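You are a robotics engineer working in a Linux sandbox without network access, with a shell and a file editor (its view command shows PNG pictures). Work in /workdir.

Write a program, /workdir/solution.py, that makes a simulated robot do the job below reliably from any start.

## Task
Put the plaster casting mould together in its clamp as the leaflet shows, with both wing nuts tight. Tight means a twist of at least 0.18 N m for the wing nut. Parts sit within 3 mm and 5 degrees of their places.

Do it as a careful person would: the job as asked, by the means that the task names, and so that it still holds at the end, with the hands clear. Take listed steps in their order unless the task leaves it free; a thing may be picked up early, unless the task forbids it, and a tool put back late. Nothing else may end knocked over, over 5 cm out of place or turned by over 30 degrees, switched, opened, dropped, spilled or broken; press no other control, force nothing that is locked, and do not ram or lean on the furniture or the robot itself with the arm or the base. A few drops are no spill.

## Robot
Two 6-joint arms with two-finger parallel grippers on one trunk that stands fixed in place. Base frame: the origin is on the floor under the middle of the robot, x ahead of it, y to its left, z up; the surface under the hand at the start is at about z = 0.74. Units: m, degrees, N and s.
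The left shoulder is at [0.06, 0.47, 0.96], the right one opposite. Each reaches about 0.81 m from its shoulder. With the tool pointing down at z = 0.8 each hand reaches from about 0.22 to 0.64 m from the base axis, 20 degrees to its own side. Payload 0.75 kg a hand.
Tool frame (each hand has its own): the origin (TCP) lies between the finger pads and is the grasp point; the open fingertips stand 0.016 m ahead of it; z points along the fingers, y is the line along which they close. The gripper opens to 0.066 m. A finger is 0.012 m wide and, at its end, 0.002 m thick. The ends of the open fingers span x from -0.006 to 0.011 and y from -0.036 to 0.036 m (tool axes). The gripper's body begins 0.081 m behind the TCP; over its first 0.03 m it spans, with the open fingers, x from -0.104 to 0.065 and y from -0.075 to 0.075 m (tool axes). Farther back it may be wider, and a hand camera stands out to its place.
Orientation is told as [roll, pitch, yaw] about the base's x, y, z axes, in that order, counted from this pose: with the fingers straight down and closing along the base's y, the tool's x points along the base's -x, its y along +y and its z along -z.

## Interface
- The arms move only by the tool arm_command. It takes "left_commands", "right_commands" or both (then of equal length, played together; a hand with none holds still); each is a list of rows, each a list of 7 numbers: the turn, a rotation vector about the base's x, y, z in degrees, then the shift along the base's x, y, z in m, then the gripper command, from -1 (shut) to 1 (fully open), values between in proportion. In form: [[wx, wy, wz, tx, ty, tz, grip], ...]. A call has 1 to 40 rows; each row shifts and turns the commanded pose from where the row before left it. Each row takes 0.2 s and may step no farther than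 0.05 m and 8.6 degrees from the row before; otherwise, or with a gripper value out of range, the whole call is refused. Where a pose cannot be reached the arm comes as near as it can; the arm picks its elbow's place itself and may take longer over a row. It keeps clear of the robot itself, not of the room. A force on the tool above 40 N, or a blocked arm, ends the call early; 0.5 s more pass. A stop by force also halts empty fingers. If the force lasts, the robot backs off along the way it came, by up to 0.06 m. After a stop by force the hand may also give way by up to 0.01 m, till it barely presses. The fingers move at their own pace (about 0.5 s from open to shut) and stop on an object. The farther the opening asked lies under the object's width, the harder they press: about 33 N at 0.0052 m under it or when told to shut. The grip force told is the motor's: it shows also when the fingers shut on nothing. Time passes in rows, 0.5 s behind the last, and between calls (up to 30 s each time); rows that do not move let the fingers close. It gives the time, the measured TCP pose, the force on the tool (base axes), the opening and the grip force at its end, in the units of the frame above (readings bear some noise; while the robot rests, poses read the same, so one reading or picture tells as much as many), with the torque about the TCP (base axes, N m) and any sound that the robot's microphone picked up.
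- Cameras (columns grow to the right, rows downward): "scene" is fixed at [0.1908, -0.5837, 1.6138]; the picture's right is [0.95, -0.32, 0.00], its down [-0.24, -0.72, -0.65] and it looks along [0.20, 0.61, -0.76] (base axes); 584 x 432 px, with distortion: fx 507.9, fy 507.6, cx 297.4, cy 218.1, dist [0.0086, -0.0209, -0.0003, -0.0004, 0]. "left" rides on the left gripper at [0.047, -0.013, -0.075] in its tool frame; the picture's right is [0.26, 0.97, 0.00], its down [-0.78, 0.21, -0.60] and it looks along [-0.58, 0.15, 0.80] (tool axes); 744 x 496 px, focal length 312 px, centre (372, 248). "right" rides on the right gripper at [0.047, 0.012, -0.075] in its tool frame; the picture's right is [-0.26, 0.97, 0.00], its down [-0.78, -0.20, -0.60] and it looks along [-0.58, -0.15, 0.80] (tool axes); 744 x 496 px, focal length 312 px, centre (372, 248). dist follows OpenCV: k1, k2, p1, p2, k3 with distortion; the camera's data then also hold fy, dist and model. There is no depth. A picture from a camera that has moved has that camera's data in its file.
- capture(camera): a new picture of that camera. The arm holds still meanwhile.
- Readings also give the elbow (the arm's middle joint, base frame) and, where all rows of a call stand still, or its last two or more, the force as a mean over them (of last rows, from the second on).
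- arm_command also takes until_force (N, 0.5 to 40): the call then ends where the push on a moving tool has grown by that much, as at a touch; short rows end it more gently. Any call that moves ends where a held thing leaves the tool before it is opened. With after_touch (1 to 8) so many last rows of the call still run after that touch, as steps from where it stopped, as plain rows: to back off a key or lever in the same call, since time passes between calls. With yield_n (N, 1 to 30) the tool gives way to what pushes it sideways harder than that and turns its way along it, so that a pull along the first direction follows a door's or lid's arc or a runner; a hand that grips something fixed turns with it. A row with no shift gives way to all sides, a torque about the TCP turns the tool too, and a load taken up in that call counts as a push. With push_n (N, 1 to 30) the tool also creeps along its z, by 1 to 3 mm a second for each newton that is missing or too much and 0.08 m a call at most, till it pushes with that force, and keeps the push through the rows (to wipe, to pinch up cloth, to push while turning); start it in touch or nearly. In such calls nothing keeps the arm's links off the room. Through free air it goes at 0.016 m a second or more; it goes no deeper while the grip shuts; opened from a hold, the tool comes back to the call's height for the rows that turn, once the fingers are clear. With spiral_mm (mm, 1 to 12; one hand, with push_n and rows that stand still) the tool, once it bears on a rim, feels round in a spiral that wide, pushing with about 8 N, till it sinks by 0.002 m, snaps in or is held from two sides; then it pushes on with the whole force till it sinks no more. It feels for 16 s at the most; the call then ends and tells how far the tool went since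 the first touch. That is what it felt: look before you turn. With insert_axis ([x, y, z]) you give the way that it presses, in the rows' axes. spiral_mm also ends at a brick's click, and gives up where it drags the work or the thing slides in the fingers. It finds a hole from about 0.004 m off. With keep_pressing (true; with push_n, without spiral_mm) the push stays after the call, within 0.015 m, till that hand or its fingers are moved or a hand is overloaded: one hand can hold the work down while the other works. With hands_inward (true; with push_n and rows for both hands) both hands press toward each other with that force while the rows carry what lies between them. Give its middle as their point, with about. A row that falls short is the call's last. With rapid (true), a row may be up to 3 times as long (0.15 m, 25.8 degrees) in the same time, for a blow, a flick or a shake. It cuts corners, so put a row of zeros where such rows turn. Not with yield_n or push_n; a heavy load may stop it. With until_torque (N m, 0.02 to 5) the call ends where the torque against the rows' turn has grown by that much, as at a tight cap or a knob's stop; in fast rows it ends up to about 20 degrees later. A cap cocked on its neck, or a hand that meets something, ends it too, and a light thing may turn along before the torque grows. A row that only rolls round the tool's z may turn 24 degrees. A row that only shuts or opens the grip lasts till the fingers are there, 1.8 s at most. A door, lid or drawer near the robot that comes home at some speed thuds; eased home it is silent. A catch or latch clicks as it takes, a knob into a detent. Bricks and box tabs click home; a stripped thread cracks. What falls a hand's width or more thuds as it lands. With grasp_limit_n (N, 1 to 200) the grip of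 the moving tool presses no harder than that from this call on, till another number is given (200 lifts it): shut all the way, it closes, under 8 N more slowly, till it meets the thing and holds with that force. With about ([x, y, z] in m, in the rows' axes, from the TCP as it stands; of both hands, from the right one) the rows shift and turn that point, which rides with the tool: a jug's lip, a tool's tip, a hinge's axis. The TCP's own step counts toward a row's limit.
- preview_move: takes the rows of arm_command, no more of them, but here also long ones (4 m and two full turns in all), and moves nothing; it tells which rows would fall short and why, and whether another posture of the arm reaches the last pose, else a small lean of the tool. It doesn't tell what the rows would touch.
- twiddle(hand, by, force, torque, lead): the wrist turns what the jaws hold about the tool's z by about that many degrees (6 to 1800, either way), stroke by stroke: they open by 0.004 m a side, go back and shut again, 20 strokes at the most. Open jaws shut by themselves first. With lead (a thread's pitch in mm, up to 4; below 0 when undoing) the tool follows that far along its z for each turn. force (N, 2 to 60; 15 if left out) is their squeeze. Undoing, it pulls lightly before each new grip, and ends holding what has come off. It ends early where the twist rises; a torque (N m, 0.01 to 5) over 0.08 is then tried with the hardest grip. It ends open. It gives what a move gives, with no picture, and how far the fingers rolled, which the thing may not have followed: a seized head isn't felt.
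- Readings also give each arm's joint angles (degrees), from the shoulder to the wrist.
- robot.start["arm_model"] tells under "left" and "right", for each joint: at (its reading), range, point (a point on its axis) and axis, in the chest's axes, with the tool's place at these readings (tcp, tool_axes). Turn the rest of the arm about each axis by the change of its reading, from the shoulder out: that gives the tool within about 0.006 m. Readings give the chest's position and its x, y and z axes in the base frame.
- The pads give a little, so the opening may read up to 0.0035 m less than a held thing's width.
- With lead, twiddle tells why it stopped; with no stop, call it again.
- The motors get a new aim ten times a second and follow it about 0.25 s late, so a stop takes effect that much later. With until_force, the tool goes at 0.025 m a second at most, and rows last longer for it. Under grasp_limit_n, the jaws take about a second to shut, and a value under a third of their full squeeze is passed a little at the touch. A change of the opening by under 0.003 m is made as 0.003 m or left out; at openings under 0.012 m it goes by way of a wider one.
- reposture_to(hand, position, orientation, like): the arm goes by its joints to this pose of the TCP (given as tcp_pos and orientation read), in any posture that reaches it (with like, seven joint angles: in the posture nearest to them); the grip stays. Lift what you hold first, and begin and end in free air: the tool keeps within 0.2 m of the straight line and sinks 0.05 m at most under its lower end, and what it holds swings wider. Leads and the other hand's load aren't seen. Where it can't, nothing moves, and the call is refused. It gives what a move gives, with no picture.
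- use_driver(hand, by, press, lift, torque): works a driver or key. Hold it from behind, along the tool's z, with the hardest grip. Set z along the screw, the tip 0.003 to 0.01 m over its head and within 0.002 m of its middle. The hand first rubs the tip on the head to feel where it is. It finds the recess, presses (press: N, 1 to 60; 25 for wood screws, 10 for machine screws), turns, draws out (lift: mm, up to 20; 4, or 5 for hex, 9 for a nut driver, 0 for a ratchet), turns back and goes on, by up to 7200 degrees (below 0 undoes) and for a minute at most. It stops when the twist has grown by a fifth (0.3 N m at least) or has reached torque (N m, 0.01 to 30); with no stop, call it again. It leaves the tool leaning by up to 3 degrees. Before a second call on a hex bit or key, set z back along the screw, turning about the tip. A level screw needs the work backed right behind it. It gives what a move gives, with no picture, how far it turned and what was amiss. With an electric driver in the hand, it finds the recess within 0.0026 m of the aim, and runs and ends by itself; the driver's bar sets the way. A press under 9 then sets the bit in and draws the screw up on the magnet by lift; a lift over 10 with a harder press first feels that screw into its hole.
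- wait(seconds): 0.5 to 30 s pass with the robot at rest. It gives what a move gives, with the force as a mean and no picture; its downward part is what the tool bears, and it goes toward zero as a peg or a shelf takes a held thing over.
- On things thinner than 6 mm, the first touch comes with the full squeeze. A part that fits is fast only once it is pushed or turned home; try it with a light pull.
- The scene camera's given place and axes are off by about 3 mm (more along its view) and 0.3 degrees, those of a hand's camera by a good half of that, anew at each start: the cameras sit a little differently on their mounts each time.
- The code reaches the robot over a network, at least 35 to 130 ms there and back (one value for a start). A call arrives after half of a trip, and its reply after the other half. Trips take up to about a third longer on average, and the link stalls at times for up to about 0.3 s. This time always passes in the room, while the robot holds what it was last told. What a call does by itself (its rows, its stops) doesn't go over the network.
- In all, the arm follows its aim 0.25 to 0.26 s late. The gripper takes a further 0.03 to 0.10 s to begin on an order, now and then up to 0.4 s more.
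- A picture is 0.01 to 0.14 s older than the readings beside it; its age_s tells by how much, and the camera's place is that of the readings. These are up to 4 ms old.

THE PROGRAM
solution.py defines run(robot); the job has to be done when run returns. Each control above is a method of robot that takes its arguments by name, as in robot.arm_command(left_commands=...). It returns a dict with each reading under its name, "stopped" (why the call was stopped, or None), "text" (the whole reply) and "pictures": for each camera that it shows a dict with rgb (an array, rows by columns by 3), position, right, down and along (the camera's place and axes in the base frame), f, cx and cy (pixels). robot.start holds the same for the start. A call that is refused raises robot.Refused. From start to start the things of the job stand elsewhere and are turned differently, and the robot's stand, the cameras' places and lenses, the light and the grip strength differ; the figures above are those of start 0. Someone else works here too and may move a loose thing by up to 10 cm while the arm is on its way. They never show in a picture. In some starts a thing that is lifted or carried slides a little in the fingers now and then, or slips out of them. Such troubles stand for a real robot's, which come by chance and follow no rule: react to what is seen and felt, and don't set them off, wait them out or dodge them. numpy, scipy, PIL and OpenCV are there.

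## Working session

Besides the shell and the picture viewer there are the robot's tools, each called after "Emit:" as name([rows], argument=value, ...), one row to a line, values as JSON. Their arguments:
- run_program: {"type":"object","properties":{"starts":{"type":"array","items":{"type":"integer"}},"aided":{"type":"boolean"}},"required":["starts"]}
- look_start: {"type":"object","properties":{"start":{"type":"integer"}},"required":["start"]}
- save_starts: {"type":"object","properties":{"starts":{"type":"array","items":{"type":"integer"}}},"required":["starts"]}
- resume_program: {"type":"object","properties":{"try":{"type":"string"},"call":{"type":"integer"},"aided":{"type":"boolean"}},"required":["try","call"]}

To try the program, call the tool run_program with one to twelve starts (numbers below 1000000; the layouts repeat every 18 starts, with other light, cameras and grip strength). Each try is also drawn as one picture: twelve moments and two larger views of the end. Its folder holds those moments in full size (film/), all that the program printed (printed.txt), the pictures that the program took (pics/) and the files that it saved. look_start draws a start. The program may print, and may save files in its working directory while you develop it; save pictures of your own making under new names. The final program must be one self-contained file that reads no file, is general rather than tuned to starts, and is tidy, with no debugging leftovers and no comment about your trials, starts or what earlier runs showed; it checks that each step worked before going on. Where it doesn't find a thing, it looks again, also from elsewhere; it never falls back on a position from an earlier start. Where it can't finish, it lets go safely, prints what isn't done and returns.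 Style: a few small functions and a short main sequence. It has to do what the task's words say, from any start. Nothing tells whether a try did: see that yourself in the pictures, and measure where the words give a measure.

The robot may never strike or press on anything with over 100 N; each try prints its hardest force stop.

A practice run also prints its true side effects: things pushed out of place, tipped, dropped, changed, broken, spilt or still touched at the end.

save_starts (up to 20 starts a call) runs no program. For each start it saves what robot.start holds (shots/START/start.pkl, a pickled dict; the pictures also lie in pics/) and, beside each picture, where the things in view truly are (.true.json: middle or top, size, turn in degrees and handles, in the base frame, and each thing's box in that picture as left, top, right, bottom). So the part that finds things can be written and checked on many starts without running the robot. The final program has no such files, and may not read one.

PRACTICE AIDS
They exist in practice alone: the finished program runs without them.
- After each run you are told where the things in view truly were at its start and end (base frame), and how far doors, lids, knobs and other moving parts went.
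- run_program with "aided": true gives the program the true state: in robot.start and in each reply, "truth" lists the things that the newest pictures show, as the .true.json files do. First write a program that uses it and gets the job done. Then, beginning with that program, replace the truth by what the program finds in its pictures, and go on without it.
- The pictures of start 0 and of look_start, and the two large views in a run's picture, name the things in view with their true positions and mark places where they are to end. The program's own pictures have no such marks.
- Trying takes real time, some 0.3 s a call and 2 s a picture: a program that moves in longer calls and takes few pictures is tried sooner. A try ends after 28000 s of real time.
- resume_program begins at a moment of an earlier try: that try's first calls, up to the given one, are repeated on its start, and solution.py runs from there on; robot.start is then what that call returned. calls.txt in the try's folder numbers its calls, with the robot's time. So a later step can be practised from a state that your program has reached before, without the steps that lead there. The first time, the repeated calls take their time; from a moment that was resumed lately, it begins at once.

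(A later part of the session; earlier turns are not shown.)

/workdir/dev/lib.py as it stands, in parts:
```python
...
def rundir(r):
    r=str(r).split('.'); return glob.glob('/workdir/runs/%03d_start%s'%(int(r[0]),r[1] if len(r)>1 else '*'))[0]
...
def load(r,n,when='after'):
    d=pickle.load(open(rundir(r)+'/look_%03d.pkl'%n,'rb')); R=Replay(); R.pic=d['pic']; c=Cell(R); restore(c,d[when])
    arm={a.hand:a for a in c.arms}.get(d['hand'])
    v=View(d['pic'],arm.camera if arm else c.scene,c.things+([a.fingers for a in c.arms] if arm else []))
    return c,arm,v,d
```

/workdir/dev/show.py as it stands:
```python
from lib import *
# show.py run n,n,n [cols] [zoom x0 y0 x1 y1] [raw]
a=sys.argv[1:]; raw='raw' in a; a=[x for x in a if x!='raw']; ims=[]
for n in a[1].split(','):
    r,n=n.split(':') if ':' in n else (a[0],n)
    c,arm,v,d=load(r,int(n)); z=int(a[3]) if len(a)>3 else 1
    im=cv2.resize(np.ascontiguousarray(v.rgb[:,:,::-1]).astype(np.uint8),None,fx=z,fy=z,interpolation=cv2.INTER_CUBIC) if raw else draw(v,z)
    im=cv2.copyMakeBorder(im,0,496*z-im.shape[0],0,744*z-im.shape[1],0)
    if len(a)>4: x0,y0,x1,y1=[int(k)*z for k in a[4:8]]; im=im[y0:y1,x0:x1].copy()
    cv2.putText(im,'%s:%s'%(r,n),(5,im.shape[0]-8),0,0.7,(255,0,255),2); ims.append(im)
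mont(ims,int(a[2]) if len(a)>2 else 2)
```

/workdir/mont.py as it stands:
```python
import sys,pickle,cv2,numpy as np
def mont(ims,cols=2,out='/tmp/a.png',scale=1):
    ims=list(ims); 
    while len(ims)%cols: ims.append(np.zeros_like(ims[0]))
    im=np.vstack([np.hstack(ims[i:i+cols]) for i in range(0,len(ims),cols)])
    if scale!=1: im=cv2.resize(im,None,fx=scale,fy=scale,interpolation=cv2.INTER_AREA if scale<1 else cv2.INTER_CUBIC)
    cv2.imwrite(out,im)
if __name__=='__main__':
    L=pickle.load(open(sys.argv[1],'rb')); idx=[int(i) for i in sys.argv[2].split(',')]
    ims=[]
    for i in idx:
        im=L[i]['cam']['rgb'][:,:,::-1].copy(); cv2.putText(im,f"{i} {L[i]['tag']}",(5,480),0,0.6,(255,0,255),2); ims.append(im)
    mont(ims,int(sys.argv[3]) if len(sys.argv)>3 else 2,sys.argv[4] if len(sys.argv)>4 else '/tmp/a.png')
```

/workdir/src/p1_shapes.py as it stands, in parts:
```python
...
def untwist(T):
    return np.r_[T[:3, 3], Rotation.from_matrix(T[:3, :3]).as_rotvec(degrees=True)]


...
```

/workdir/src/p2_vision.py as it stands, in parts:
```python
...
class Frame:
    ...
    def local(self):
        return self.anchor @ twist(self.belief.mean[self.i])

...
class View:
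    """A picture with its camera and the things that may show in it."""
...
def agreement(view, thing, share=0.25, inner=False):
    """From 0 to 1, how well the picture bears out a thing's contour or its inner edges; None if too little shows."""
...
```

Emit:
run_program(starts=[54,56,59,60,61,63,67,70], aided=true)

```text
start 54: the program ran to its end; ended at 1242 s after 665 calls; force stops 0; side effects: none; picture: runs/042_start54/film.png
truly, at the start (base frame, m): mould foot middle [0.335, 0.266, 0.754], turned 130.0 degrees; mould side middle [0.441, -0.287, 0.775], turned 176.0 degrees; mould side middle [0.316, -0.048, 0.775], turned -31.0 degrees; mould side middle [0.613, 0.074, 0.775], turned 25.0 degrees; mould side middle [0.619, -0.157, 0.775], turned -78.0 degrees; pouring collar middle [0.369, 0.452, 0.751], turned 80.0 degrees; clamp bar middle [0.518, 0.3, 0.746], turned 78.0 degrees; wing nut middle [0.555, -0.333, 0.75], turned -33.0 degrees; wing nut middle [0.357, -0.148, 0.75], turned 101.0 degrees
truly, at the end (base frame, m): mould foot middle [0.485, 0.001, 0.772], turned -180.0 degrees; mould side middle [0.485, 0.031, 0.807], turned -180.0 degrees; mould side middle [0.455, 0.0, 0.807], turned -90.0 degrees; mould side middle [0.486, -0.029, 0.807], turned 0.0 degrees; pouring collar middle [0.486, 0.0, 0.847], turned -90.0 degrees; clamp bar middle [0.485, -0.001, 0.864], turned 89.0 degrees; wing nut middle [0.485, 0.085, 0.88], turned -12.0 degrees; wing nut middle [0.485, -0.085, 0.88], turned 49.0 degrees
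.2 -1.7 -0.3 -0.2 -0.3 -1.1]
[619 1174s] roll 161 T 0.46 w 23.3 lag [ 0.2 -1.7 -0.2 -0.2 -0.3 -1.2]
[621 1176s] look 171 left cl83 le82 fo26 co95 ba46 nu84 jump [-0.2 -0.6 -1.3  0.2 -0.   0. ] 1.0s
[621 1176s] REL met -23 gap 0.34 yaw 118 [(124, 89.0, 0), (140, 28.0, 0), (140, 49.0, 0)]
[625 1182s]   settle 3 calls miss [ 1.2 -0.1  1.2] max 1.3 q [42. 46. 50. -0. 79. 71.]
[627 1185s] roll -41 T 0.08 w 22.4 lag [ 0.3 -1.1 -0.1  0.1 -0.4 -0.8]
[628 1186s] roll -30 T 0.09 w 22.7 lag [ 0.3 -1.1  0.1  0.1 -0.8 -0.4]
[629 1186s] roll -21 T 0.36 w 23.5 lag [ 0.3 -1.2  0.4 -0.  -0.3 -0.9]
[630 1188s] roll -11 T 0.43 w 23.3 lag [ 0.2 -1.2  0.3 -0.1 -0.3 -1.2]
[631 1188s] roll -1 T 0.48 w 23.5 lag [ 0.2 -1.2  0.3 -0.1 -0.4 -1.3]
[632 1189s] roll 9 T 0.50 w 23.5 lag [ 0.2 -1.1  0.2 -0.1 -0.3 -1.3]
[634 1190s] look 172 left cl97 le82 fo75 co98 ba84 nu91 jump [ 1.1  0.5  0.3 -0.2 -0.  -0.1] 1.3s
[634 1190s] REL met -35 gap 0.38 yaw 88 [(124, 89.0, 0), (140, -2.0, 0), (140, 49.0, 0)]
[638 1202s] look 173 right cl87 le82 fo64 co99 ba95 nu85 jump [-0.3 -0.   0.4 -0.   0.2  0.1] 1.1s
[638 1202s] SPANNER right wing nut right tilt 4 gap -0.19
[642 1207s]   settle 3 calls miss [ 0.5  0.4 -0.1] max 0.6 q [43. 47. 49. -2. 80. -3.]
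[644 1209s] roll 22 T 0.08 w 22.0 lag [ 0.2 -1.5 -0.9 -0.1  0.2  1.3]
[645 1210s] roll 32 T 0.08 w 22.0 lag [ 0.2 -1.5 -0.8 -0.1 -0.   1.2]
[646 1211s] roll 42 T 0.10 w 22.0 lag [ 0.5 -1.4 -1.  -0.   0.2  1.3]
[647 1212s] roll 50 T 0.84 w 25.3 lag [ 0.5 -1.4 -1.   0.2  0.2  3. ]
[649 1213s] look 174 right cl67 le82 co65 ba57 nu86 jump [ 0.7  1.  -1.1  0.1 -0.1 -0.1] 2.2s
[649 1213s] REL met 28 gap -0.10 yaw 139 [(124, 89.0, 0), (140, -2.0, 0), (140, 49.0, 0)]
[653 1226s] look 175 left cl98 le82 fo69 co98 ba91 nu89 jump [ 0.4 -0.3 -0.5 -0.   0.   0.1] 1.1s
[653 1226s] SPANNER left wing nut left tilt 4 gap 0.27
[657 1231s]   settle 3 calls miss [0.9 0.3 2.1] max 1.2 q [42. 46. 50. -0. 79. 42.]
[659 1233s] roll -11 T 0.05 w 21.6 lag [-0.  -1.1  0.1  0.1 -0.9 -0.7]
[660 1234s] roll -1 T 0.09 w 21.8 lag [-0.  -1.  -0.  -0.  -0.5 -0.4]
[661 1235s] roll 8 T 0.48 w 22.9 lag [-0.1 -1.1  0.  -0.  -0.1 -1.3]
[662 1236s] roll 18 T 0.57 w 23.1 lag [-0.1 -1.1  0.1 -0.1 -0.2 -1.3]
[664 1237s] look 176 left cl99 le82 fo85 co99 ba82 nu91 jump [ 0.7 -0.5 -0.6 -0.1 -0.  -0.1] 0.9s
[664 1237s] REL met -6 gap 0.16 yaw 78 [(124, 89.0, 0), (140, -12.0, 0), (140, 49.0, 0)]
The mould is together and both wing nuts are tight.
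[665 1242s] MARK end
[665 1242s] real 1969 cpu 366

start 56: the program ran to its end; ended at 1169 s after 657 calls; force stops 0; side effects: none; picture: runs/042_start56/film.png
truly, at the start (base frame, m): mould foot middle [0.427, 0.229, 0.754], turned -1.0 degrees; mould side middle [0.544, -0.203, 0.775], turned 157.0 degrees; mould side middle [0.464, -0.331, 0.775], turned 127.0 degrees; mould side middle [0.635, 0.075, 0.775], turned -61.0 degrees; mould side middle [0.626, -0.325, 0.775], turned -74.0 degrees; pouring collar middle [0.468, 0.42, 0.751], turned -178.0 degrees; clamp bar middle [0.72, 0.291, 0.746], turned -12.0 degrees; wing nut middle [0.433, -0.213, 0.75], turned -40.0 degrees; wing nut middle [0.298, -0.268, 0.75], turned -61.0 degrees
truly, at the end (base frame, m): mould foot middle [0.486, -0.001, 0.772], turned -90.0 degrees; mould side middle [0.486, 0.029, 0.807], turned -180.0 degrees; mould side middle [0.456, -0.001, 0.807], turned -90.0 degrees; mould side middle [0.486, -0.032, 0.807], turned 0.0 degrees; pouring collar middle [0.485, -0.002, 0.847], turned -90.0 degrees; clamp bar middle [0.485, 0.0, 0.864], turned -89.0 degrees; wing nut middle [0.485, 0.085, 0.88], turned 15.0 degrees; wing nut middle [0.485, -0.085, 0.88], turned 13.0 degrees
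 0.10 w 22.2 lag [-0.  -0.3 -1.1  0.1  0.2  0. ]
[618 1110s] roll -100 T 0.10 w 21.3 lag [ 0.2 -0.4 -0.9 -0.  -0.3  0.1]
[619 1110s] roll -90 T 0.21 w 22.8 lag [ 0.1 -0.3 -1.1  0.   0.1 -0.4]
[620 1111s] roll -80 T 0.21 w 22.8 lag [ 0.1 -0.3 -1.1  0.   0.3 -0.3]
[621 1112s] roll -70 T 0.23 w 23.1 lag [ 0.1 -0.3 -1.1  0.1  0.4 -0.4]
[622 1113s] roll -61 T 0.31 w 23.4 lag [ 0.1 -0.3 -1.1  0.2  0.5 -0.9]
[623 1114s] roll -51 T 0.27 w 23.4 lag [ 0.1 -0.4 -0.8  0.2  0.5 -0.7]
[624 1114s] roll -41 T 0.31 w 23.7 lag [ 0.1 -0.4 -0.9  0.1  0.8 -0.8]
[625 1116s] roll -30 T 0.41 w 23.7 lag [ 0.1 -0.6 -0.5  0.1  0.6 -0.5]
[626 1116s] roll -21 T 0.44 w 23.7 lag [ 0.1 -0.5 -0.7  0.   0.9 -1. ]
[627 1117s] roll -11 T 0.51 w 23.7 lag [ 0.1 -0.5 -0.5 -0.2  0.9 -1. ]
[629 1118s] look 174 left cl81 le74 fo54 co71 ba74 nu91 jump [ 0.7 -0.5 -0.7 -0.1 -0.   0. ] 1.1s
[629 1118s] REL met -115 gap 0.64 yaw 111 [(124, -89.0, 0), (140, 21.0, 0), (140, 20.0, 0)]
[633 1129s] look 175 right cl92 le74 fo48 co95 ba93 nu82 jump [-0.7 -0.1  0.3  0.   0.1  0.1] 1.0s
[633 1129s] SPANNER right wing nut right tilt 4 gap 0.01
[635 1134s]   settle 1 calls miss [-0.2 -0.3  0.4] max 0.4 q [  42.   46.   51.   -0.   78. -159.]
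[637 1136s] roll -128 T 0.07 w 22.2 lag [-0.1 -2.2 -0.2 -0.   0.1  0.7]
[638 1136s] roll -118 T 0.06 w 22.5 lag [-0.3 -2.  -0.6 -0.2  0.   0.6]
[639 1138s] roll -108 T 0.33 w 24.0 lag [-0.4 -1.9 -0.7 -0.3  0.3  0.9]
[640 1139s] roll -99 T 0.93 w 24.9 lag [-0.6 -1.8 -0.9  0.1  0.5  1.6]
[642 1140s] look 176 right cl50 le74 fo70 co99 ba82 nu69 jump [ 1.4 -1.  -0.3 -0.1 -0.  -0.2] 2.6s
[642 1140s] REL met -122 gap -0.63 yaw 103 [(124, -89.0, 0), (140, 21.0, 0), (140, 13.0, 0)]
[646 1152s] look 177 left cl83 le74 fo62 co98 ba97 nu82 jump [ 0.1  0.1 -0.9 -0.1 -0.  -0.1] 1.2s
[646 1152s] SPANNER left wing nut left tilt 4 gap 0.70
[649 1157s]   settle 2 calls miss [-0.7 -0.1  1.6] max 0.9 q [42. 46. 50.  2. 79. 62.]
[651 1159s] roll -34 T 0.02 w 21.9 lag [-0.3 -0.5 -0.7  0.3  0.1 -0.2]
[652 1160s] roll -24 T 0.14 w 22.2 lag [-0.2 -0.5 -0.7 -0.   0.5 -0.3]
[653 1161s] roll -14 T 0.24 w 23.1 lag [-0.3 -0.6 -0.5 -0.1  1.  -0.6]
[654 1162s] roll -4 T 0.59 w 24.6 lag [-0.3 -0.6 -0.5 -0.5  0.9 -0.8]
[656 1163s] look 178 left cl93 le74 fo72 co100 ba86 nu90 jump [ 0.5 -0.1 -0.3 -0.  -0.1 -0. ] 1.0s
[656 1163s] REL met -28 gap 0.70 yaw 105 [(124, -89.0, 0), (140, 15.0, 0), (140, 13.0, 0)]
The mould is together and both wing nuts are tight.
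[657 1169s] MARK end
[657 1169s] real 1811 cpu 351

start 59: the program ran to its end; ended at 1236 s after 701 calls; force stops 0; side effects: none; picture: runs/042_start59/film.png
truly, at the start (base frame, m): mould foot middle [0.373, 0.192, 0.754], turned 62.0 degrees; mould side middle [0.619, -0.093, 0.775], turned 75.0 degrees; mould side middle [0.476, -0.407, 0.775], turned -112.0 degrees; mould side middle [0.321, -0.018, 0.775], turned -132.0 degrees; mould side middle [0.559, -0.326, 0.775], turned 90.0 degrees; pouring collar middle [0.334, 0.444, 0.751], turned 114.0 degrees; clamp bar middle [0.58, 0.334, 0.746], turned -43.0 degrees; wing nut middle [0.372, -0.215, 0.75], turned -89.0 degrees; wing nut middle [0.45, -0.194, 0.75], turned 96.0 degrees
truly, at the end (base frame, m): mould foot middle [0.485, 0.0, 0.772], turned 0.0 degrees; mould side middle [0.456, -0.001, 0.807], turned -90.0 degrees; mould side middle [0.486, -0.031, 0.807], turned 0.0 degrees; mould side middle [0.516, -0.001, 0.807], turned 90.0 degrees; mould side middle [0.486, 0.03, 0.807], turned 180.0 degrees; pouring collar middle [0.487, -0.001, 0.847], turned -90.0 degrees; clamp bar middle [0.485, -0.001, 0.864], turned -90.0 degrees; wing nut middle [0.485, -0.085, 0.88], turned -114.0 degrees; wing nut middle [0.485, 0.085, 0.88], turned -113.0 degrees
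oll 14 T 0.25 w 22.8 lag [-0.2 -1.9 -0.3 -0.1  0.3 -1. ]
[662 1179s] roll 24 T 0.29 w 22.8 lag [-0.2 -1.9 -0.3 -0.1  0.2 -1. ]
[663 1179s] roll 35 T 0.30 w 22.8 lag [-0.1 -1.8 -0.5 -0.   0.2 -0.8]
[664 1180s] roll 44 T 0.35 w 23.0 lag [-0.1 -1.9 -0.4 -0.   0.1 -0.9]
[665 1181s] roll 54 T 0.36 w 23.0 lag [-0.  -1.9 -0.4 -0.1 -0.  -1. ]
[666 1182s] roll 64 T 0.42 w 23.0 lag [ 0.  -1.9 -0.4 -0.1 -0.1 -1.1]
[667 1182s] roll 74 T 0.42 w 23.1 lag [ 0.  -1.9 -0.5  0.  -0.1 -1.2]
[668 1183s] roll 84 T 0.41 w 23.2 lag [ 0.1 -1.9 -0.5  0.1 -0.1 -1.1]
[669 1184s] roll 94 T 0.43 w 23.4 lag [ 0.1 -1.8 -0.6  0.1  0.  -1.4]
[670 1185s] roll 104 T 0.46 w 23.9 lag [ 0.2 -1.8 -0.5  0.  -0.1 -1. ]
[671 1186s] roll 114 T 0.54 w 23.9 lag [ 0.3 -1.8 -0.5  0.1  0.  -1.4]
[673 1187s] look 178 left cl85 le77 fo55 co98 ba78 nu80 jump [-0.4 -1.6  0.3 -0.2  0.2  0.2] 1.1s
[673 1187s] REL met -30 gap -0.22 yaw 165 [(124, -90.0, 0), (140, -114.0, 0), (140, -105.0, 0)]
[677 1198s] look 179 right cl96 le77 fo64 co100 ba99 nu85 jump [-0.  -0.5 -0.4 -0.1  0.2  0.1] 1.2s
[677 1198s] SPANNER right wing nut right tilt 4 gap -0.19
[680 1203s]   settle 2 calls miss [-0.4  0.7  1.9] max 1.0 q [ 42.  48.  47.  -1.  83. -22.]
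[682 1205s] roll 6 T 0.04 w 22.0 lag [-0.5 -0.7 -1.8  0.1  1.1  0.1]
[683 1206s] roll 16 T 0.05 w 22.0 lag [-0.3 -0.6 -1.9  0.1  0.9  0.1]
[684 1206s] roll 26 T 0.22 w 22.7 lag [-0.1 -0.7 -1.8  0.1  1.2  0.4]
[685 1207s] roll 33 T 1.36 w 27.0 lag [-0.2 -0.7 -1.7  0.3  0.8  2.6]
[687 1208s] look 180 right cl63 le77 fo52 co64 ba59 nu91 jump [ 0.5  0.3 -0.6  0.   0.1 -0.2] 2.4s
[687 1208s] REL met 11 gap -0.22 yaw 156 [(124, -90.0, 0), (140, -114.0, 0), (140, -105.0, 0)]
[691 1221s] look 181 left cl87 le77 fo66 co99 ba100 nu92 jump [ 1.7  0.2 -0.5  0.  -0.1 -0.2] 1.1s
[691 1221s] SPANNER left wing nut left tilt 4 gap 0.23
[693 1225s]   settle 1 calls miss [ 0.8 -0.5  0.6] max 1.0 q [ 41.  45.  53.   3.  76. 117.]
[695 1227s] roll -87 T 0.12 w 21.8 lag [ 0.2 -2.  -0.3 -0.  -0.1 -0.6]
[696 1228s] roll -77 T 0.19 w 22.8 lag [ 0.3 -1.9 -0.6  0.1  0.3 -0.7]
[697 1229s] roll -68 T 0.37 w 23.2 lag [ 0.4 -1.9 -0.5  0.3  0.8 -1.1]
[698 1230s] roll -58 T 0.55 w 24.4 lag [ 0.5 -1.9 -0.5  0.1  0.9 -1.2]
[700 1231s] look 182 left cl73 le77 co100 ba73 nu91 jump [-0.2 -0.  -0.1 -0.1  0.1  0.1] 0.7s
[700 1231s] REL met -82 gap 0.17 yaw 157 [(124, -90.0, 0), (140, -114.0, 0), (140, -113.0, 0)]
The mould is together and both wing nuts are tight.
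[701 1236s] MARK end
[701 1236s] real 1935 cpu 343

start 60: the program ran to its end; ended at 1857 s after 815 calls; force stops 0; side effects: none; picture: runs/042_start60/film.png
truly, at the start (base frame, m): mould foot middle [0.338, 0.238, 0.754], turned 84.0 degrees; mould side middle [0.517, -0.194, 0.775], turned 62.0 degrees; mould side middle [0.576, -0.311, 0.775], turned 154.0 degrees; mould side middle [0.667, -0.062, 0.775], turned -100.0 degrees; mould side middle [0.334, -0.271, 0.775], turned -12.0 degrees; pouring collar middle [0.443, 0.43, 0.751], turned 149.0 degrees; clamp bar middle [0.659, 0.129, 0.746], turned 91.0 degrees; wing nut middle [0.396, -0.153, 0.75], turned -3.0 degrees; wing nut middle [0.316, -0.057, 0.75], turned -174.0 degrees
truly, at the end (base frame, m): mould foot middle [0.486, 0.0, 0.772], turned 0.0 degrees; mould side middle [0.485, -0.03, 0.807], turned 0.0 degrees; mould side middle [0.456, 0.001, 0.807], turned -90.0 degrees; mould side middle [0.486, 0.031, 0.807], turned 180.0 degrees; pouring collar middle [0.485, 0.0, 0.847], turned 0.0 degrees; clamp bar middle [0.485, -0.001, 0.864], turned 91.0 degrees; wing nut middle [0.293, -0.056, 0.747], turned -73.0 degrees; wing nut middle [0.485, 0.085, 0.888], turned -150.0 degrees
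 by 0.004 m and 1.0 degrees)
[792 1810s] TEXT left hand out of reach, approached as far as the arm can: row 1 (row 1: the arm would meet the robot's body; short by 0.005 m and 1.0 degrees)
[793 1811s] TEXT left hand out of reach, approached as far as the arm can: row 1 (row 1: the arm would meet the robot's body; short by 0.005 m and 1.0 degrees)
[794 1812s] TEXT left hand out of reach, approached as far as the arm can: row 1 (row 1: the arm would meet the robot's body; short by 0.005 m and 0.0 degrees)
[794 1812s]   settle 8 calls miss [-0.3  3.5 -4.6] max 3.9 q [ 70.  52.  67. -15.  52. -82.]
[797 1815s] look 249 left le75 nu74 jump [-1.2 -0.3 -0.7  0.  -0.  -0. ] 0.3s
Trying again, since the fingers did not get a good hold of the nut.
[799 1837s] look 250 left le75 nu77 jump [-1.4 -0.9 -0.5  0.  -0.  -0. ] 0.3s
[801 1840s]   settle 2 calls miss [ 0.7 -0.4 -0.4] max 0.8 q [ 71.  48.  70. -15.  53. -81.]
[802 1840s] look 251 left le75 nu73 jump [-1.3 -0.8 -0.3  0.   0.  -0. ] 0.3s
[804 1842s] TEXT left hand out of reach, approached as far as the arm can: row 1 (row 1: the arm would meet the robot's body; short by 0.007 m and 0.0 degrees)
[805 1843s] TEXT left hand out of reach, approached as far as the arm can: row 1 (row 1: the arm would meet the robot's body; short by 0.006 m and 0.0 degrees)
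[806 1844s] TEXT left hand out of reach, approached as far as the arm can: row 1 (row 1: the arm would meet the robot's body; short by 0.005 m and 0.0 degrees)
[807 1845s] TEXT left hand out of reach, approached as far as the arm can: row 1 (row 1: the arm would meet the robot's body; short by 0.004 m and 0.0 degrees)
[808 1846s] TEXT left hand out of reach, approached as far as the arm can: row 1 (row 1: the arm would meet the robot's body; short by 0.008 m and 1.0 degrees)
[809 1847s] TEXT left hand out of reach, approached as far as the arm can: row 1 (row 1: the arm would meet the robot's body; short by 0.006 m and 0.0 degrees)
[810 1848s] TEXT left hand out of reach, approached as far as the arm can: row 1 (row 1: the arm would meet the robot's body; short by 0.007 m and 0.0 degrees)
[810 1848s]   settle 8 calls miss [ 2.2  2.6 -4.9] max 3.8 q [ 71.  52.  67. -16.  53. -81.]
[813 1850s] look 252 left le75 nu80 jump [-1.6 -0.8 -0.5  0.   0.1 -0. ] 0.2s
Trying again, since the fingers did not get a good hold of the nut.
Stopped: the right wing nut could not be put in place. Not done: right wing nut, tightening.
[815 1856s] MARK end
[815 1856s] real 2787 cpu 835

start 61: the program ran to its end; ended at 1130 s after 478 calls; force stops 0; side effects: none; picture: runs/042_start61/film.png
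truly, at the start (base frame, m): mould foot middle [0.38, 0.238, 0.754], turned -66.0 degrees; mould side middle [0.527, -0.052, 0.775], turned -26.0 degrees; mould side middle [0.435, -0.245, 0.775], turned -134.0 degrees; mould side middle [0.541, -0.302, 0.775], turned -113.0 degrees; mould side middle [0.523, -0.153, 0.775], turned 109.0 degrees; pouring collar middle [0.527, 0.418, 0.751], turned -25.0 degrees; clamp bar middle [0.726, 0.434, 0.746], turned 58.0 degrees; wing nut middle [0.314, -0.046, 0.75], turned -65.0 degrees; wing nut middle [0.465, 0.099, 0.75], turned 22.0 degrees
truly, at the end (base frame, m): mould foot middle [0.585, 0.099, 0.772], turned 0.0 degrees; mould side middle [0.585, 0.129, 0.807], turned 180.0 degrees; mould side middle [0.435, -0.245, 0.775], turned -134.0 degrees; mould side middle [0.677, -0.016, 0.76], turned 168.0 degrees; mould side middle [0.616, 0.099, 0.807], turned 90.0 degrees; pouring collar middle [0.527, 0.418, 0.751], turned -25.0 degrees; clamp bar middle [0.726, 0.434, 0.746], turned 58.0 degrees; wing nut middle [0.314, -0.046, 0.75], turned -65.0 degrees; wing nut middle [0.465, 0.099, 0.75], turned 22.0 degrees
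37 left cl94 le82 fo90 si? si88 nu? jump [ 0.3 -0.2  0.1 -0.   0.1 -0. ] 0.5s
[454 1069s]   held w 16.2 sc 0.8770503401756287 [ -12.7   35.9   67.3   24.7    1.  -178.2] err [ 1.5 -1.1  0.1]
[454 1069s] PICK side left t15 s0 l0 w16 w 16.2 in hand [-1.  -0.3 -1.5  0.6 -0.8  0.1] score 0.88
[454 1069s] PLACE side left side [ 0.  0. 14.  0.  0.  0.] cost 0.0
[459 1092s] look 138 left cl73 le82 fo32 si? si98 si79 nu89 nu? jump [-1.3 -0.4  1.8 -0.1 -0.2 -0.4] 1.0s
[460 1092s] look 139 right cl80 le82 fo86 co92 si? si76 si94 nu82 nu? jump [-1.9  0.8  0.4  0.4 -0.   0.2] 1.2s
[460 1092s]   held w 16.0 sc 0.9398936033248901 [-13.   36.3  67.2 -25.3  -0.5 178. ] off [-0.8 10.  35.2] rot [-1.  -0.4  0.2] err [ 1.3 -4.2  0.2]
[462 1099s]   settle 2 calls miss [-0.8  1.8 -0.1] max 2.0 q [  35.   53.   45.   -8.   71. -140.]
[463 1099s] look 140 left cl73 le82 fo50 si? si100 si25 nu92 nu? jump [ 0.   1.2  0.4 -0.1 -0.2 -0.1] 0.8s
[464 1099s] look 141 right cl75 le82 fo88 co92 si? si87 si85 nu? jump [ 0.1  0.5  0.6  0.  -0.   0.1] 1.0s
[464 1099s]   held w 15.3 sc 0.9628853797912598 [-14.4  36.2  71.7 -26.1  -1.3 177.5] off [-1.1  3.7 10.6] rot [0.8 0.8 0.6] err [ 1.5 -4.7  0.6]
[466 1106s]   settle 2 calls miss [-0.9 -0.3 -0.9] max 1.0 q [  34.   51.   49.   -8.   67. -141.]
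[468 1107s] look 142 left cl69 le82 fo38 si? si92 si71 nu97 nu? jump [-0.3  0.9  0.6 -0.1 -0.2 -0.1] 0.8s
[469 1107s] look 143 right cl83 le82 fo94 co92 si? si85 si69 nu? jump [-0.4 -0.2  0.6 -0.  -0.   0.1] 1.1s
[469 1107s]   held w 15.3 sc 0.7002508640289307 [-14.7  36.   71.8 -26.2  -1.5 177.5] off [-2.4  0.2  4.8] rot [ 0.1 -0.2 -0.2] err [ 1.5 -4.1 -0.2]
[471 1113s] look 144 left cl66 le82 fo28 si? si92 si64 nu96 nu? jump [-0.8  1.4  0.9  0.1  0.   0. ] 0.8s
[472 1113s] look 145 right cl74 le82 fo94 co87 si? si86 si37 nu? jump [-0.2  0.1  0.3  0.1 -0.   0. ] 1.0s
[472 1113s]   held w 15.3 sc 0.6446820497512817 [-15.1  35.9  71.5 -27.   -1.6 177.5] off [ 0.1 -0.9  0.3] rot [0.  0.2 0.4] err [ 1.8 -4.2  0.3]
[475 1118s] look 146 left cl77 le82 fo64 si? si99 si91 nu90 nu? jump [-0.6  1.5  1.1 -0.1 -0.1 -0.1] 0.8s
[476 1118s] look 147 right cl83 le82 fo94 co92 si? si85 si80 nu? jump [-0.3  0.1  0.1  0.  -0.   0. ] 0.9s
[476 1118s] PLACED side off [-0.  -0.8  0.  -0.  -0.   0.1] score 0.80 
[476 1118s] MARK placed
Stopped: a side has tipped over out of reach. Not done: right side, front side, collar, bar, left wing nut, right wing nut, tightening.
[478 1130s] MARK end
[478 1130s] real 1875 cpu 455

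start 63: the program ran to its end; ended at 1233 s after 683 calls; force stops 0; side effects: none; picture: runs/042_start63/film.png
truly, at the start (base frame, m): mould foot middle [0.341, 0.043, 0.754], turned 2.0 degrees; mould side middle [0.352, -0.139, 0.775], turned 28.0 degrees; mould side middle [0.419, -0.396, 0.775], turned 16.0 degrees; mould side middle [0.395, -0.333, 0.775], turned 0.0 degrees; mould side middle [0.584, -0.178, 0.775], turned 83.0 degrees; pouring collar middle [0.368, 0.212, 0.751], turned -16.0 degrees; clamp bar middle [0.627, 0.239, 0.746], turned 48.0 degrees; wing nut middle [0.593, -0.347, 0.75], turned -160.0 degrees; wing nut middle [0.589, -0.409, 0.75], turned -126.0 degrees
truly, at the end (base frame, m): mould foot middle [0.485, -0.1, 0.772], turned 0.0 degrees; mould side middle [0.486, -0.069, 0.807], turned -180.0 degrees; mould side middle [0.486, -0.13, 0.807], turned 0.0 degrees; mould side middle [0.455, -0.1, 0.807], turned -90.0 degrees; mould side middle [0.516, -0.1, 0.807], turned 90.0 degrees; pouring collar middle [0.486, -0.1, 0.847], turned 90.0 degrees; clamp bar middle [0.484, -0.099, 0.864], turned -90.0 degrees; wing nut middle [0.485, -0.185, 0.88], turned -34.0 degrees; wing nut middle [0.485, -0.015, 0.88], turned -120.0 degrees
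.4 -1.   0.3 -0.7  0.8]
[645 1186s] roll 113 T 0.51 w 23.2 lag [ 0.3 -0.4 -1.1  0.4 -0.7  1.2]
[647 1187s] look 173 right cl73 le75 co100 ba98 nu82 jump [ 0.2  0.3 -0.1  0.1  0.   0.1] 0.7s
[647 1187s] REL met 40 gap 0.34 yaw 56 [(124, -90.0, 0), (140, -34.0, 0), (140, -117.0, 0)]
[650 1194s] look 174 right le75 co83 ba77 nu87 jump [-0.4  1.8 -1.1  0.1 -0.   0.2] 0.6s
[650 1194s] SPANNER left wing nut right tilt 13 gap 0.42
[652 1196s]   settle 1 calls miss [-0.3 -0.2 -3. ] max 1.1 q [ 48.  53.  37.  -1.  77. -20.]
[654 1198s] roll 14 T 0.06 w 22.2 lag [-0.4 -0.7 -2.3  0.4  0.4 -0.2]
[655 1199s] roll 23 T 0.09 w 22.2 lag [-0.3 -0.7 -1.8  0.3 -0.1  0. ]
[656 1200s] roll 34 T 0.37 w 21.9 lag [-0.1 -0.8 -1.7  0.3  0.2 -0.1]
[657 1201s] roll 44 T 0.05 w 21.5 lag [ 0.4 -0.8 -1.8  0.6  0.3 -0.1]
[658 1202s] roll 53 T 0.06 w 21.6 lag [ 0.5 -0.7 -2.1  0.4  0.1 -0. ]
[659 1203s] roll 63 T 0.11 w 21.8 lag [ 0.7 -0.7 -1.9  0.4 -0.   0. ]
[660 1203s] roll 73 T 0.07 w 22.1 lag [ 0.8 -0.8 -1.4  0.5 -0.1  0.2]
[661 1204s] roll 83 T 0.13 w 21.6 lag [ 1.  -0.7 -1.6  0.6 -0.1  0.1]
[662 1205s] roll 93 T 0.07 w 21.7 lag [ 1.1 -0.5 -1.7  0.5  0.2  0.1]
[663 1206s] roll 103 T 0.07 w 21.5 lag [ 1.  -0.4 -2.2  0.1  0.9  0. ]
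[664 1207s] roll 113 T 0.06 w 21.5 lag [ 1.  -0.4 -2.1  0.2  0.7 -0. ]
[665 1208s] roll 123 T 0.03 w 21.5 lag [ 1.  -0.5 -1.9  0.2  0.2  0.2]
[666 1209s] roll 133 T 0.04 w 21.7 lag [ 0.4 -0.5 -2.  -0.2  0.6  0.1]
[667 1209s] roll 143 T 0.08 w 21.7 lag [ 0.4 -0.4 -2.3 -0.3  0.7  0.1]
[668 1210s] roll 153 T 0.08 w 21.7 lag [ 0.4 -0.6 -2.3 -0.4  0.6  0.2]
[669 1211s] roll 163 T 0.03 w 21.7 lag [ 0.4 -0.4 -2.5 -0.2  0.8  0.2]
[671 1212s] look 175 right cl90 le75 co95 ba64 nu82 nu76 jump [-0.9  1.7  0.4  0.3  0.2 -0.1] 2.5s
[671 1212s] REL met 18 gap 0.37 yaw 153 [(124, -90.0, 0), (140, -34.0, 0), (140, -117.0, 0)]
[675 1220s]   settle 3 calls miss [0.4 1.2 1.9] max 1.4 q [ 48.  53.  38.  -2.  77. -19.]
[677 1222s] roll 14 T 0.06 w 21.7 lag [-0.2 -1.  -2.4  0.1  0.4  0.3]
[678 1223s] roll 24 T 0.06 w 21.7 lag [-0.  -1.2 -1.5 -0.  -0.1  0.1]
[679 1224s] roll 33 T 0.34 w 22.4 lag [ 0.  -1.2 -1.5  0.1  0.2  0.7]
[680 1225s] roll 41 T 1.35 w 25.6 lag [ 0.  -1.2 -1.4  0.2  0.2  2.4]
[682 1226s] look 176 right cl53 le75 co67 ba63 nu88 jump [ 0.1  1.2 -1.5  0.4  0.  -0.2] 2.3s
[682 1226s] REL met 19 gap 0.24 yaw 150 [(124, -90.0, 0), (140, -34.0, 0), (140, -120.0, 0)]
The mould is together and both wing nuts are tight.
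[683 1233s] MARK end
[683 1233s] real 2054 cpu 404

start 67: the program ran to its end; ended at 736 s after 356 calls; force stops 0; side effects: none; picture: runs/042_start67/film.png
truly, at the start (base frame, m): mould foot middle [0.465, 0.308, 0.754], turned 86.0 degrees; mould side middle [0.612, -0.021, 0.775], turned -155.0 degrees; mould side middle [0.333, -0.088, 0.775], turned 129.0 degrees; mould side middle [0.473, -0.051, 0.775], turned -49.0 degrees; mould side middle [0.515, -0.15, 0.775], turned -174.0 degrees; pouring collar middle [0.567, 0.566, 0.751], turned 99.0 degrees; clamp bar middle [0.725, 0.395, 0.746], turned -12.0 degrees; wing nut middle [0.26, -0.132, 0.75], turned -111.0 degrees; wing nut middle [0.625, -0.249, 0.75], turned 164.0 degrees
truly, at the end (base frame, m): mould foot middle [0.485, 0.1, 0.772], turned 90.0 degrees; mould side middle [0.456, 0.1, 0.807], turned -90.0 degrees; mould side middle [0.486, 0.13, 0.807], turned -180.0 degrees; mould side middle [0.486, 0.07, 0.807], turned 0.0 degrees; pouring collar middle [0.486, 0.099, 0.847], turned 0.0 degrees; clamp bar middle [0.484, 0.099, 0.864], turned -90.0 degrees; wing nut middle [0.26, -0.132, 0.75], turned -111.0 degrees; wing nut middle [0.625, -0.249, 0.75], turned 164.0 degrees
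0.3s
[340 723s] TEXT left hand out of reach, approached as far as the arm can: row 1 (row 1: the arm would meet the robot's body; short by 0.003 m and 7.0 degrees)
Trying again, since the arm was stopped on its way.
[340 723s] PLAN nut at [ 255.7 -131.6   10.1] left t25 s0 l0 w38 cost 1.6 seat margin 5 0.3s
[342 724s] TEXT left hand out of reach, approached as far as the arm can: row 1 (row 1: the arm would meet the robot's body; short by 0.003 m and 7.0 degrees)
Trying again, since the arm was stopped on its way.
[342 724s] PLAN nut at [ 255.7 -131.6   10.1] left t25 s0 l0 w38 cost 1.6 seat margin 5 0.2s
[344 725s] TEXT left hand out of reach, approached as far as the arm can: row 1 (row 1: the arm would meet the robot's body; short by 0.003 m and 7.0 degrees)
Trying again, since the arm was stopped on its way.
[344 725s] PLAN nut at [ 255.7 -131.6   10.1] left t25 s0 l0 w38 cost 1.6 seat margin 5 0.2s
[346 726s] TEXT left hand out of reach, approached as far as the arm can: row 1 (row 1: the arm would meet the robot's body; short by 0.003 m and 7.0 degrees)
Trying again, since the arm was stopped on its way.
[346 726s] PLAN nut at [ 255.7 -131.6   10.1] left t25 s0 l0 w38 cost 1.6 seat margin 5 0.4s
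[348 728s] TEXT left hand out of reach, approached as far as the arm can: row 1 (row 1: the arm would meet the robot's body; short by 0.003 m and 7.0 degrees)
Trying again, since the arm was stopped on its way.
[348 728s] PLAN nut at [ 255.7 -131.6   10.1] left t25 s0 l0 w38 cost 1.6 seat margin 5 0.2s
[350 729s] TEXT left hand out of reach, approached as far as the arm can: row 1 (row 1: the arm would meet the robot's body; short by 0.003 m and 7.0 degrees)
Trying again, since the arm was stopped on its way.
[350 729s] PLAN nut at [ 255.7 -131.6   10.1] left t25 s0 l0 w38 cost 1.6 seat margin 5 0.3s
[352 730s] TEXT left hand out of reach, approached as far as the arm can: row 1 (row 1: the arm would meet the robot's body; short by 0.003 m and 7.0 degrees)
Trying again, since the arm was stopped on its way.
[352 730s] PLAN nut at [ 255.7 -131.6   10.1] left t25 s0 l0 w38 cost 1.6 seat margin 5 0.3s
[354 731s] TEXT left hand out of reach, approached as far as the arm can: row 1 (row 1: the arm would meet the robot's body; short by 0.003 m and 7.0 degrees)
Trying again, since the arm was stopped on its way.
Stopped: the left wing nut could not be put in place. Not done: left wing nut, right wing nut, tightening.
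[356 736s] MARK end
[356 736s] real 1338 cpu 306

start 70: the program ran to its end; ended at 900 s after 284 calls; force stops 0; side effects: none; picture: runs/042_start70/film.png
truly, at the start (base frame, m): mould foot middle [0.343, 0.307, 0.754], turned 65.0 degrees; mould side middle [0.304, -0.208, 0.775], turned 132.0 degrees; mould side middle [0.311, 0.04, 0.775], turned 118.0 degrees; mould side middle [0.727, -0.149, 0.775], turned -172.0 degrees; mould side middle [0.477, -0.181, 0.775], turned 112.0 degrees; pouring collar middle [0.381, 0.533, 0.751], turned 33.0 degrees; clamp bar middle [0.559, 0.402, 0.746], turned 118.0 degrees; wing nut middle [0.469, -0.021, 0.75], turned -30.0 degrees; wing nut middle [0.609, -0.045, 0.75], turned -173.0 degrees
truly, at the end (base frame, m): mould foot middle [0.486, 0.149, 0.772], turned 90.0 degrees; mould side middle [0.486, 0.119, 0.807], turned 1.0 degrees; mould side middle [0.517, 0.149, 0.807], turned 90.0 degrees; mould side middle [0.456, 0.149, 0.807], turned -89.0 degrees; mould side middle [0.486, 0.179, 0.807], turned -180.0 degrees; pouring collar middle [0.381, 0.533, 0.751], turned 33.0 degrees; clamp bar middle [0.559, 0.402, 0.746], turned 118.0 degrees; wing nut middle [0.469, -0.021, 0.75], turned -30.0 degrees; wing nut middle [0.609, -0.045, 0.75], turned -173.0 degrees
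516s] look 86 scene cl80 le84 fo71 co100 ba94 si? si100 si85 si100 nu78 nu60  18.2s
[227 537s] look 87 left cl78 le84 fo58 ba98 si? si98 si72 nu96 jump [ 0.8  0.8 -0.4 -0.  -0.1  0. ] 4.2s
[230 549s] look 88 right le84 si? jump [ 0.2  0.6 -0.2 -0.2 -0.1 -0. ] 11.3s
[232 562s] look 89 right le84 si? jump [ 0.3  0.1 -0.1 -0.1  0.  -0. ] 9.8s
[234 573s] look 90 right le84 si? jump [ 0.   0.  -0.3  0.1 -0.1 -0. ] 10.6s
[237 595s] look 91 left cl98 le84 fo68 co95 ba93 si? si63 si65 si3 jump [ 0.1  0.5  1.2  0.1 -0.2 -0.2] 5.8s
[240 612s] look 92 right le84 si? jump [-0.3  0.3  0.   0.   0.  -0. ] 10.3s
[242 625s] look 93 right le84 si? jump [-0.   1.2  0.5  0.   0.2 -0. ] 6.6s
[244 636s] look 94 right cl76 le84 fo97 si? si55 si92 nu86 nu98 jump [ 0.4  0.4 -0.4  0.2  0.1  0. ] 10.9s
[246 650s] look 95 right cl79 le84 fo97 si? nu51 jump [ 0.  -0.2 -0.2  0.1 -0.1  0.1] 11.1s
[248 664s] look 96 right le84 si? jump [-0.1  1.6  1.2 -0.1  0.  -0.2] 5.5s
[250 675s] look 97 right le84 si? nu90 jump [ 0.2  0.1 -0.4  0.   0.   0. ] 12.4s
[252 690s] look 98 right le84 si? jump [-0.2 -0.2  0.6  0.   0.  -0. ] 16.8s
[254 710s] look 99 right le84 si? jump [-0.   0.1  0.  -0.1 -0.  -0. ] 12.0s
[256 724s] look 100 right le84 si? jump [-0.1 -0.5 -0.1  0.1  0.  -0. ] 9.4s
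[259 740s] look 101 left cl93 le84 fo95 ba99 si? si82 si71 nu84 nu88 jump [ 0.4 -1.1 -0.  -0.2 -0.1 -0.2] 5.3s
[261 749s] look 102 left cl91 le84 si? si100 si34 nu95 nu89 jump [ 0.   1.6 -0.2  0.1  0.   0.1] 4.3s
[263 758s] look 103 left cl96 le84 fo82 co100 ba98 si? jump [ 2.  -2.3 -0.4 -0.1 -0.2 -0. ] 3.8s
[265 765s] look 104 left cl84 le84 ba92 si? si60 jump [-0.6  0.6 -1.6  0.   0.1  0.2] 1.8s
[267 771s] look 105 left le84 co100 ba94 si? jump [ 0.5 -0.7  0.9  0.2 -0.1 -0.2] 0.6s
[269 774s] look 106 left le84 ba99 si? jump [ 0.3  0.1 -0.7 -0.  -0.   0.1] 1.1s
[272 786s] look 107 right le84 si? jump [-0.3  1.5  0.8 -0.1 -0.  -0.2] 17.1s
[274 806s] look 108 right le84 si? jump [-0.4 -0.3 -0.3 -0.  -0.1  0. ] 13.4s
[276 822s] look 109 right le84 si? jump [-0.3  1.4  0.8 -0.1  0.1 -0.1] 17.7s
[278 843s] look 110 right le84 si? nu78 jump [ 0.7  0.8  0.  -0.   0.   0. ] 19.1s
[280 866s] look 111 right le84 si? jump [-0.2  1.7  0.6 -0.   0.  -0. ] 17.9s
[283 892s] look 112 left cl86 le84 fo89 si? si68 si100 si100 nu97 jump [ 0.5 -0.9  0.6 -0.1 -0.2 -0.1] 4.7s
Stopped: the side was not found. Not done: left side, collar, bar, left wing nut, right wing nut, tightening.
[284 900s] MARK end
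[284 900s] real 1600 cpu 450
```

```bash
cd /workdir/dev; python ev.py 42.70; python ev.py 42.61; python ev.py 42.67 | cut -c1-1200 | head -8; python ev.py 42.60 | cut -c1-900 | head -12; grep -n "look 8[3-6] \|look 7[0-9] " ../runs/042_start70/printed.txt | cut -c1-130
```

```text
== 042_start70 survey 18 | 27#10 foot l t5/w42 (5,0) | 55#23 side l t0/w16 (1) | 83#34 side r t5/w16 * () | 103#40 side l t5/w16 (4,1) | 132#53 side r t5/w16 * () | 153#59 side l t0/w16 (0) | 179#70 side r t-55/w16 * () | 205#77 side l t5/w16 (1) 
  !! Stopped: the side was not found. Not done: left side, collar, bar, left wing nut, right wing nut, tightening.
  real 1600 cpu 450
== 042_start61 survey 25 | 37#13 foot l t-20/w42 (4,0) | 72#26 side r t-5/w16 * () | 92#32 side l t30/l-5/w16 
  !! Trying again, since the side has slipped out of the hand.
  | 213#74 side r t-10/w16 * () | 235#80 side l t30/l-5/w16 
  !! Trying again, since the side does not go into its place.
  * () | 385#116 side l t25/l-5/w16 (0) 
  !! Trying again, since the fingers did not get a good hold of the side.
  | 430#131 side r t15/w16 * () | 454#137 side l t15/w16 (5,0) 
  !! Stopped: a side has tipped over out of reach. Not done: right side, front side, collar, bar, left wing nut, right wing nut, tightening.
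  real 1875 cpu 455
== 042_start67 survey 22 | 33#12 foot l t0/w42 (1) | 60#23 side l t-15/w16 (0) | 92#34 side r t5/w16 * () | 113#40 side l t5/w16 (6,0) | 146#53 side r t0/w16 * () | 169#59 side l t-10/w16 (6,1) | 199#72 side r t-35/w16 * () | 222#78 side l t5/w16 (0) | 248#89 collar l t5/w24 (6,0) | 281#103 bar l t-25/w50 (26,16,0) [310 left hand out of reach, approached as far as the arm can: row 1 (] [311 left hand out of reach, approached as far as the arm can: row 1 (] [312 left hand out of reach, approached as far as the arm can: row 1 (] [313 left hand out of reach, approached as far as the arm can: row 1 (] [314 left hand out of reach, approached as far as the arm can: row 1 (] [315 left hand out of reach, approached as far as the arm can: row 1 (] [316 left hand out of reach, approached as far as the arm can: row 1 (] [317 left hand out of reach, approached as far as the arm can: row 1 (] 
  !! Trying again, since the fingers did not get a good hold of the nut.
  [322 left hand out of reach, approached as far as the arm can: row 2 (] 
  !! Trying again, since the arm was stopped on its way.
  [323 STOP STOPPED stopped : arm was blocked ] [324 left hand out of reach, approached as far as the arm can: row 2 (] 
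  !! Trying again, since the arm was stopped on its way.
  [325 STOP STOPPED stopped : arm was blocked ] [326 left hand out of reach, approached as far as the arm can: row 2 (] 
  !! Trying again, since the arm was stopped on its way.
== 042_start60 survey 18 | 28#10 foot l t-15/w42 (9,0) | 61#23 side r t-35/w16 (0) | 88#34 side r t-5/w16 * () | 109#40 side l t-15/w16 (4,1) | 139#53 side r t5/w16 (6,0) | 172#66 side r t55/s-10/l5/w16 * () | 195#72 side r t-15/w16 (4,0) | 229#85 collar l t-15/w24 (6,0) | 265#98 bar l t-25/l15/w10 * () | 284#104 bar l t-30/w50 (30,18,-0) | 319#119 nut l t-10/w38 (6,0) UNSEATED | 409#157 nut r t-5/w38 * () | 432#163 nut l t-10/w38 [479 heard: thud] (18,17,17,17,18,18,18,10,12,6,-0) | 520#197 nut l t-5/w38 * () | 544#205 nut l t30/w38 * [547 left hand out of reach, approached as far as the arm can: row 2 (] [549 left hand out of reach, approached as far as the arm can: row 1 (] [550 left hand out of reach, approached as far as the arm can: row 1 (] [551 left hand out of reach, approached as far as the arm can: row 1 (] [552 left hand out of reach, approached as far as the arm can: row 1 (
  !! Trying again, since the arm was stopped on its way.
  [573 left hand out of reach, approached as far as the arm can: row 20 ] [575 left hand out of reach, approached as far as the arm can: row 1 (] [576 left hand out of reach, approached as far as the arm can: row 1 (] [577 left hand out of reach, approached as far as the arm can: row 1 (] [578 left hand out of reach, approached as far as the arm can: row 1 (] [579 left hand out of reach, approached as far as the arm can: row 1 (] [580 left hand out of reach, approached as far as the arm can: row 1 (] [581 left hand out of reach, approached as far as the arm can: row 1 (] [582 left hand out of reach, approached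 as far as the arm can: row 1 (] 
  !! Trying again, since the fingers did not get a good hold of the nut.
  [593 left hand out of reach, approached as far as the arm can: row 1 (] [594 left hand out of reach, approached as far as the arm can: row 1 (] [595 left hand out of reach, approached as far as the arm can: row 1 (] [596 left hand out of reach, approached as far as the arm can: row 1 (] [597 left hand out of reach, approached as far as the arm can: row 1 (] [598 left hand out of reach, approached as far as the arm can: row 1 (] [599 left hand out of reach, approached as far as the arm can: row 1 (] 
  !! Trying again, since the fingers did not get a good hold of the nut.
  [609 left hand out of reach, approached as far as the arm can: row 1 (] [610 left hand out of reach, approached as far as the arm can: row 1 (] [611 left hand out of reach, approached as far as the arm can: row 1 (] [612 left hand out of reach, approached as far as the arm can: row 1 (] [613 left hand out of reach, approached as far as the arm can: row 1 (] [614 left hand out of reach, approached as far as the arm can: row 1 (] [615 left hand out of reach, approached as far as the arm can: row 1 (] 
  !! Trying again, since the fingers did not get a good hold of the nut.
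  [624 left hand out of reach, approached as far as the arm can: row 4 (] [625 left hand out of reach, approached as far as the arm can: row 1 (] [626 left hand out of reach, approached as far as the arm can: row 1 (] [627 left hand out of reach, approached as far as the arm can: row 1 (] [628 left hand out of reach, approached as far as the arm can: row 1 (] [629 left hand out of reach, approached as far as the arm can: row 1 (] [630 left hand out of reach, approached as far as the arm can: row 1 (] [631 left hand out of reach, approached as far as the arm can: row 1 (] 
  !! Trying again, since the fingers did not get a good hold of the nut.
  [641 left hand out of reach, approached as far as the arm can: row 1 (] [642 left hand out of reach, approached as far as the arm can: row 1 (] [643 left hand out of reach, approached as far as the arm can: row 1 (] [644 left hand out of reach, approached as far as the arm can: row 1 (] [645 left hand out of reach, approached as far as the arm can: row 1 (] [646 left hand out of reach, approached as far as the arm can: row 1 (] [647 left hand out of reach, approached as far as the arm can: row 1 (] 
  !! Trying again, since the fingers did not get a good hold of the nut.
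152:[179 417s] look 70 right le84 si56 jump [ 0.   0.8  0.3  0.   0.  -0. ] 0.2s
156:[183 433s] look 71 right cl89 le84 co85 ba67 si71 si61 jump [-1.5  0.4  0.8 -0.2  0.2  0. ] 0.7s
159:[186 436s] look 72 right cl86 le84 co92 ba63 si64 si64 jump [-0.7  0.8  1.8 -0.1  0.  -0.1] 0.6s
162:[192 445s] look 73 right cl93 le84 fo86 co71 ba68 si65 si?39 jump [-1.7  0.4  2.3 -0.1  0.2  0. ] 7.5s
165:[194 458s] look 74 scene cl77 le84 fo73 co100 ba95 si93 si100 si94 si100 nu77 nu60  0.9s
167:[197 463s] look 75 left cl93 le84 fo93 si100 si100 jump [ 1.  -0.9 -0.2 -0.1 -0.3 -0. ] 0.8s
169:[200 466s] look 76 left cl96 le84 fo75 si100 jump [ 1.   0.7 -0.4  0.1 -0.1 -0. ] 0.7s
171:[205 472s] look 77 left cl100 le84 fo80 si97 si95 jump [ 1.8  0.1 -0.2  0.1 -0.1  0.1] 0.8s
175:[208 483s] look 78 left cl96 le84 fo92 si53 si96 si72 nu95 jump [ 0.8  0.3 -0.7  0.   0.1  0.2] 1.0s
176:[209 483s] look 79 right cl81 le84 fo88 ba83 si76 si86 nu72 nu90 jump [ 3.4  0.8  0.4 -0.1  0.4  0.2] 1.2s
184:[218 496s] look 83 right cl77 le84 fo95 co90 ba79 si95 si90 si92 nu69 nu89 jump [ 0.9  0.  -0.4  0.1  0.   0. ] 1.4s
186:[221 503s] look 84 left cl78 le84 fo55 si52 si100 si51 si54 nu97 jump [ 1.3 -0.6 -0.3 -0.2 -0.1 -0. ] 1.1s
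187:[222 503s] look 85 right cl82 le84 fo95 co85 ba82 si88 si75 nu67 nu91 jump [-0.1 -0.7  0.1 -0.   0.1  0. ] 1.4s
190:[225 516s] look 86 scene cl80 le84 fo71 co100 ba94 si? si100 si85 si100 nu78 nu60  18.2s
```

```bash
cd /workdir/dev; python show.py 42.70 84,85 2; cat > /tmp/s.py <<'E'
from lib import *
c,arm,v,d=load('42.70',85)
d0=pickle.load(open(rundir('42.70')+'/look_084.pkl','rb'))
v0=View(d0['pic'],c.arms[0].camera,v.things)
for t,f in zip(c.things,d0['after']['frames']):
    if t.seat: print(t.seat.name,f['score'],agreement(v0,t),agreement(v,t), untwist(inv(t.seat.pose)@t.local()))
E
PYTHONPATH=.:$PYTHONPATH python /tmp/s.py
```

```text
foot 0.5538461804389954 0.11230114102363586 0.9561839699745178 [-0.8 -1.3 -0.  -0.  -0.   0. ]
left side 0.5208172798156738 0.16293780505657196 None [-0.2 -0.3  0.   0.   0.   0.2]
back side 1.0 0.95652174949646 None [-0.   2.5  0.   0.   0.  -0. ]
front side 0.5086547136306763 0.5537985563278198 0.8790436387062073 [-0.7  0.1  0.   0.   0.   0.1]
right side 0.5362697839736938 0.5083489418029785 0.7514728307723999 [-1.   0.2  0.   0.  -0.   0.5]
```

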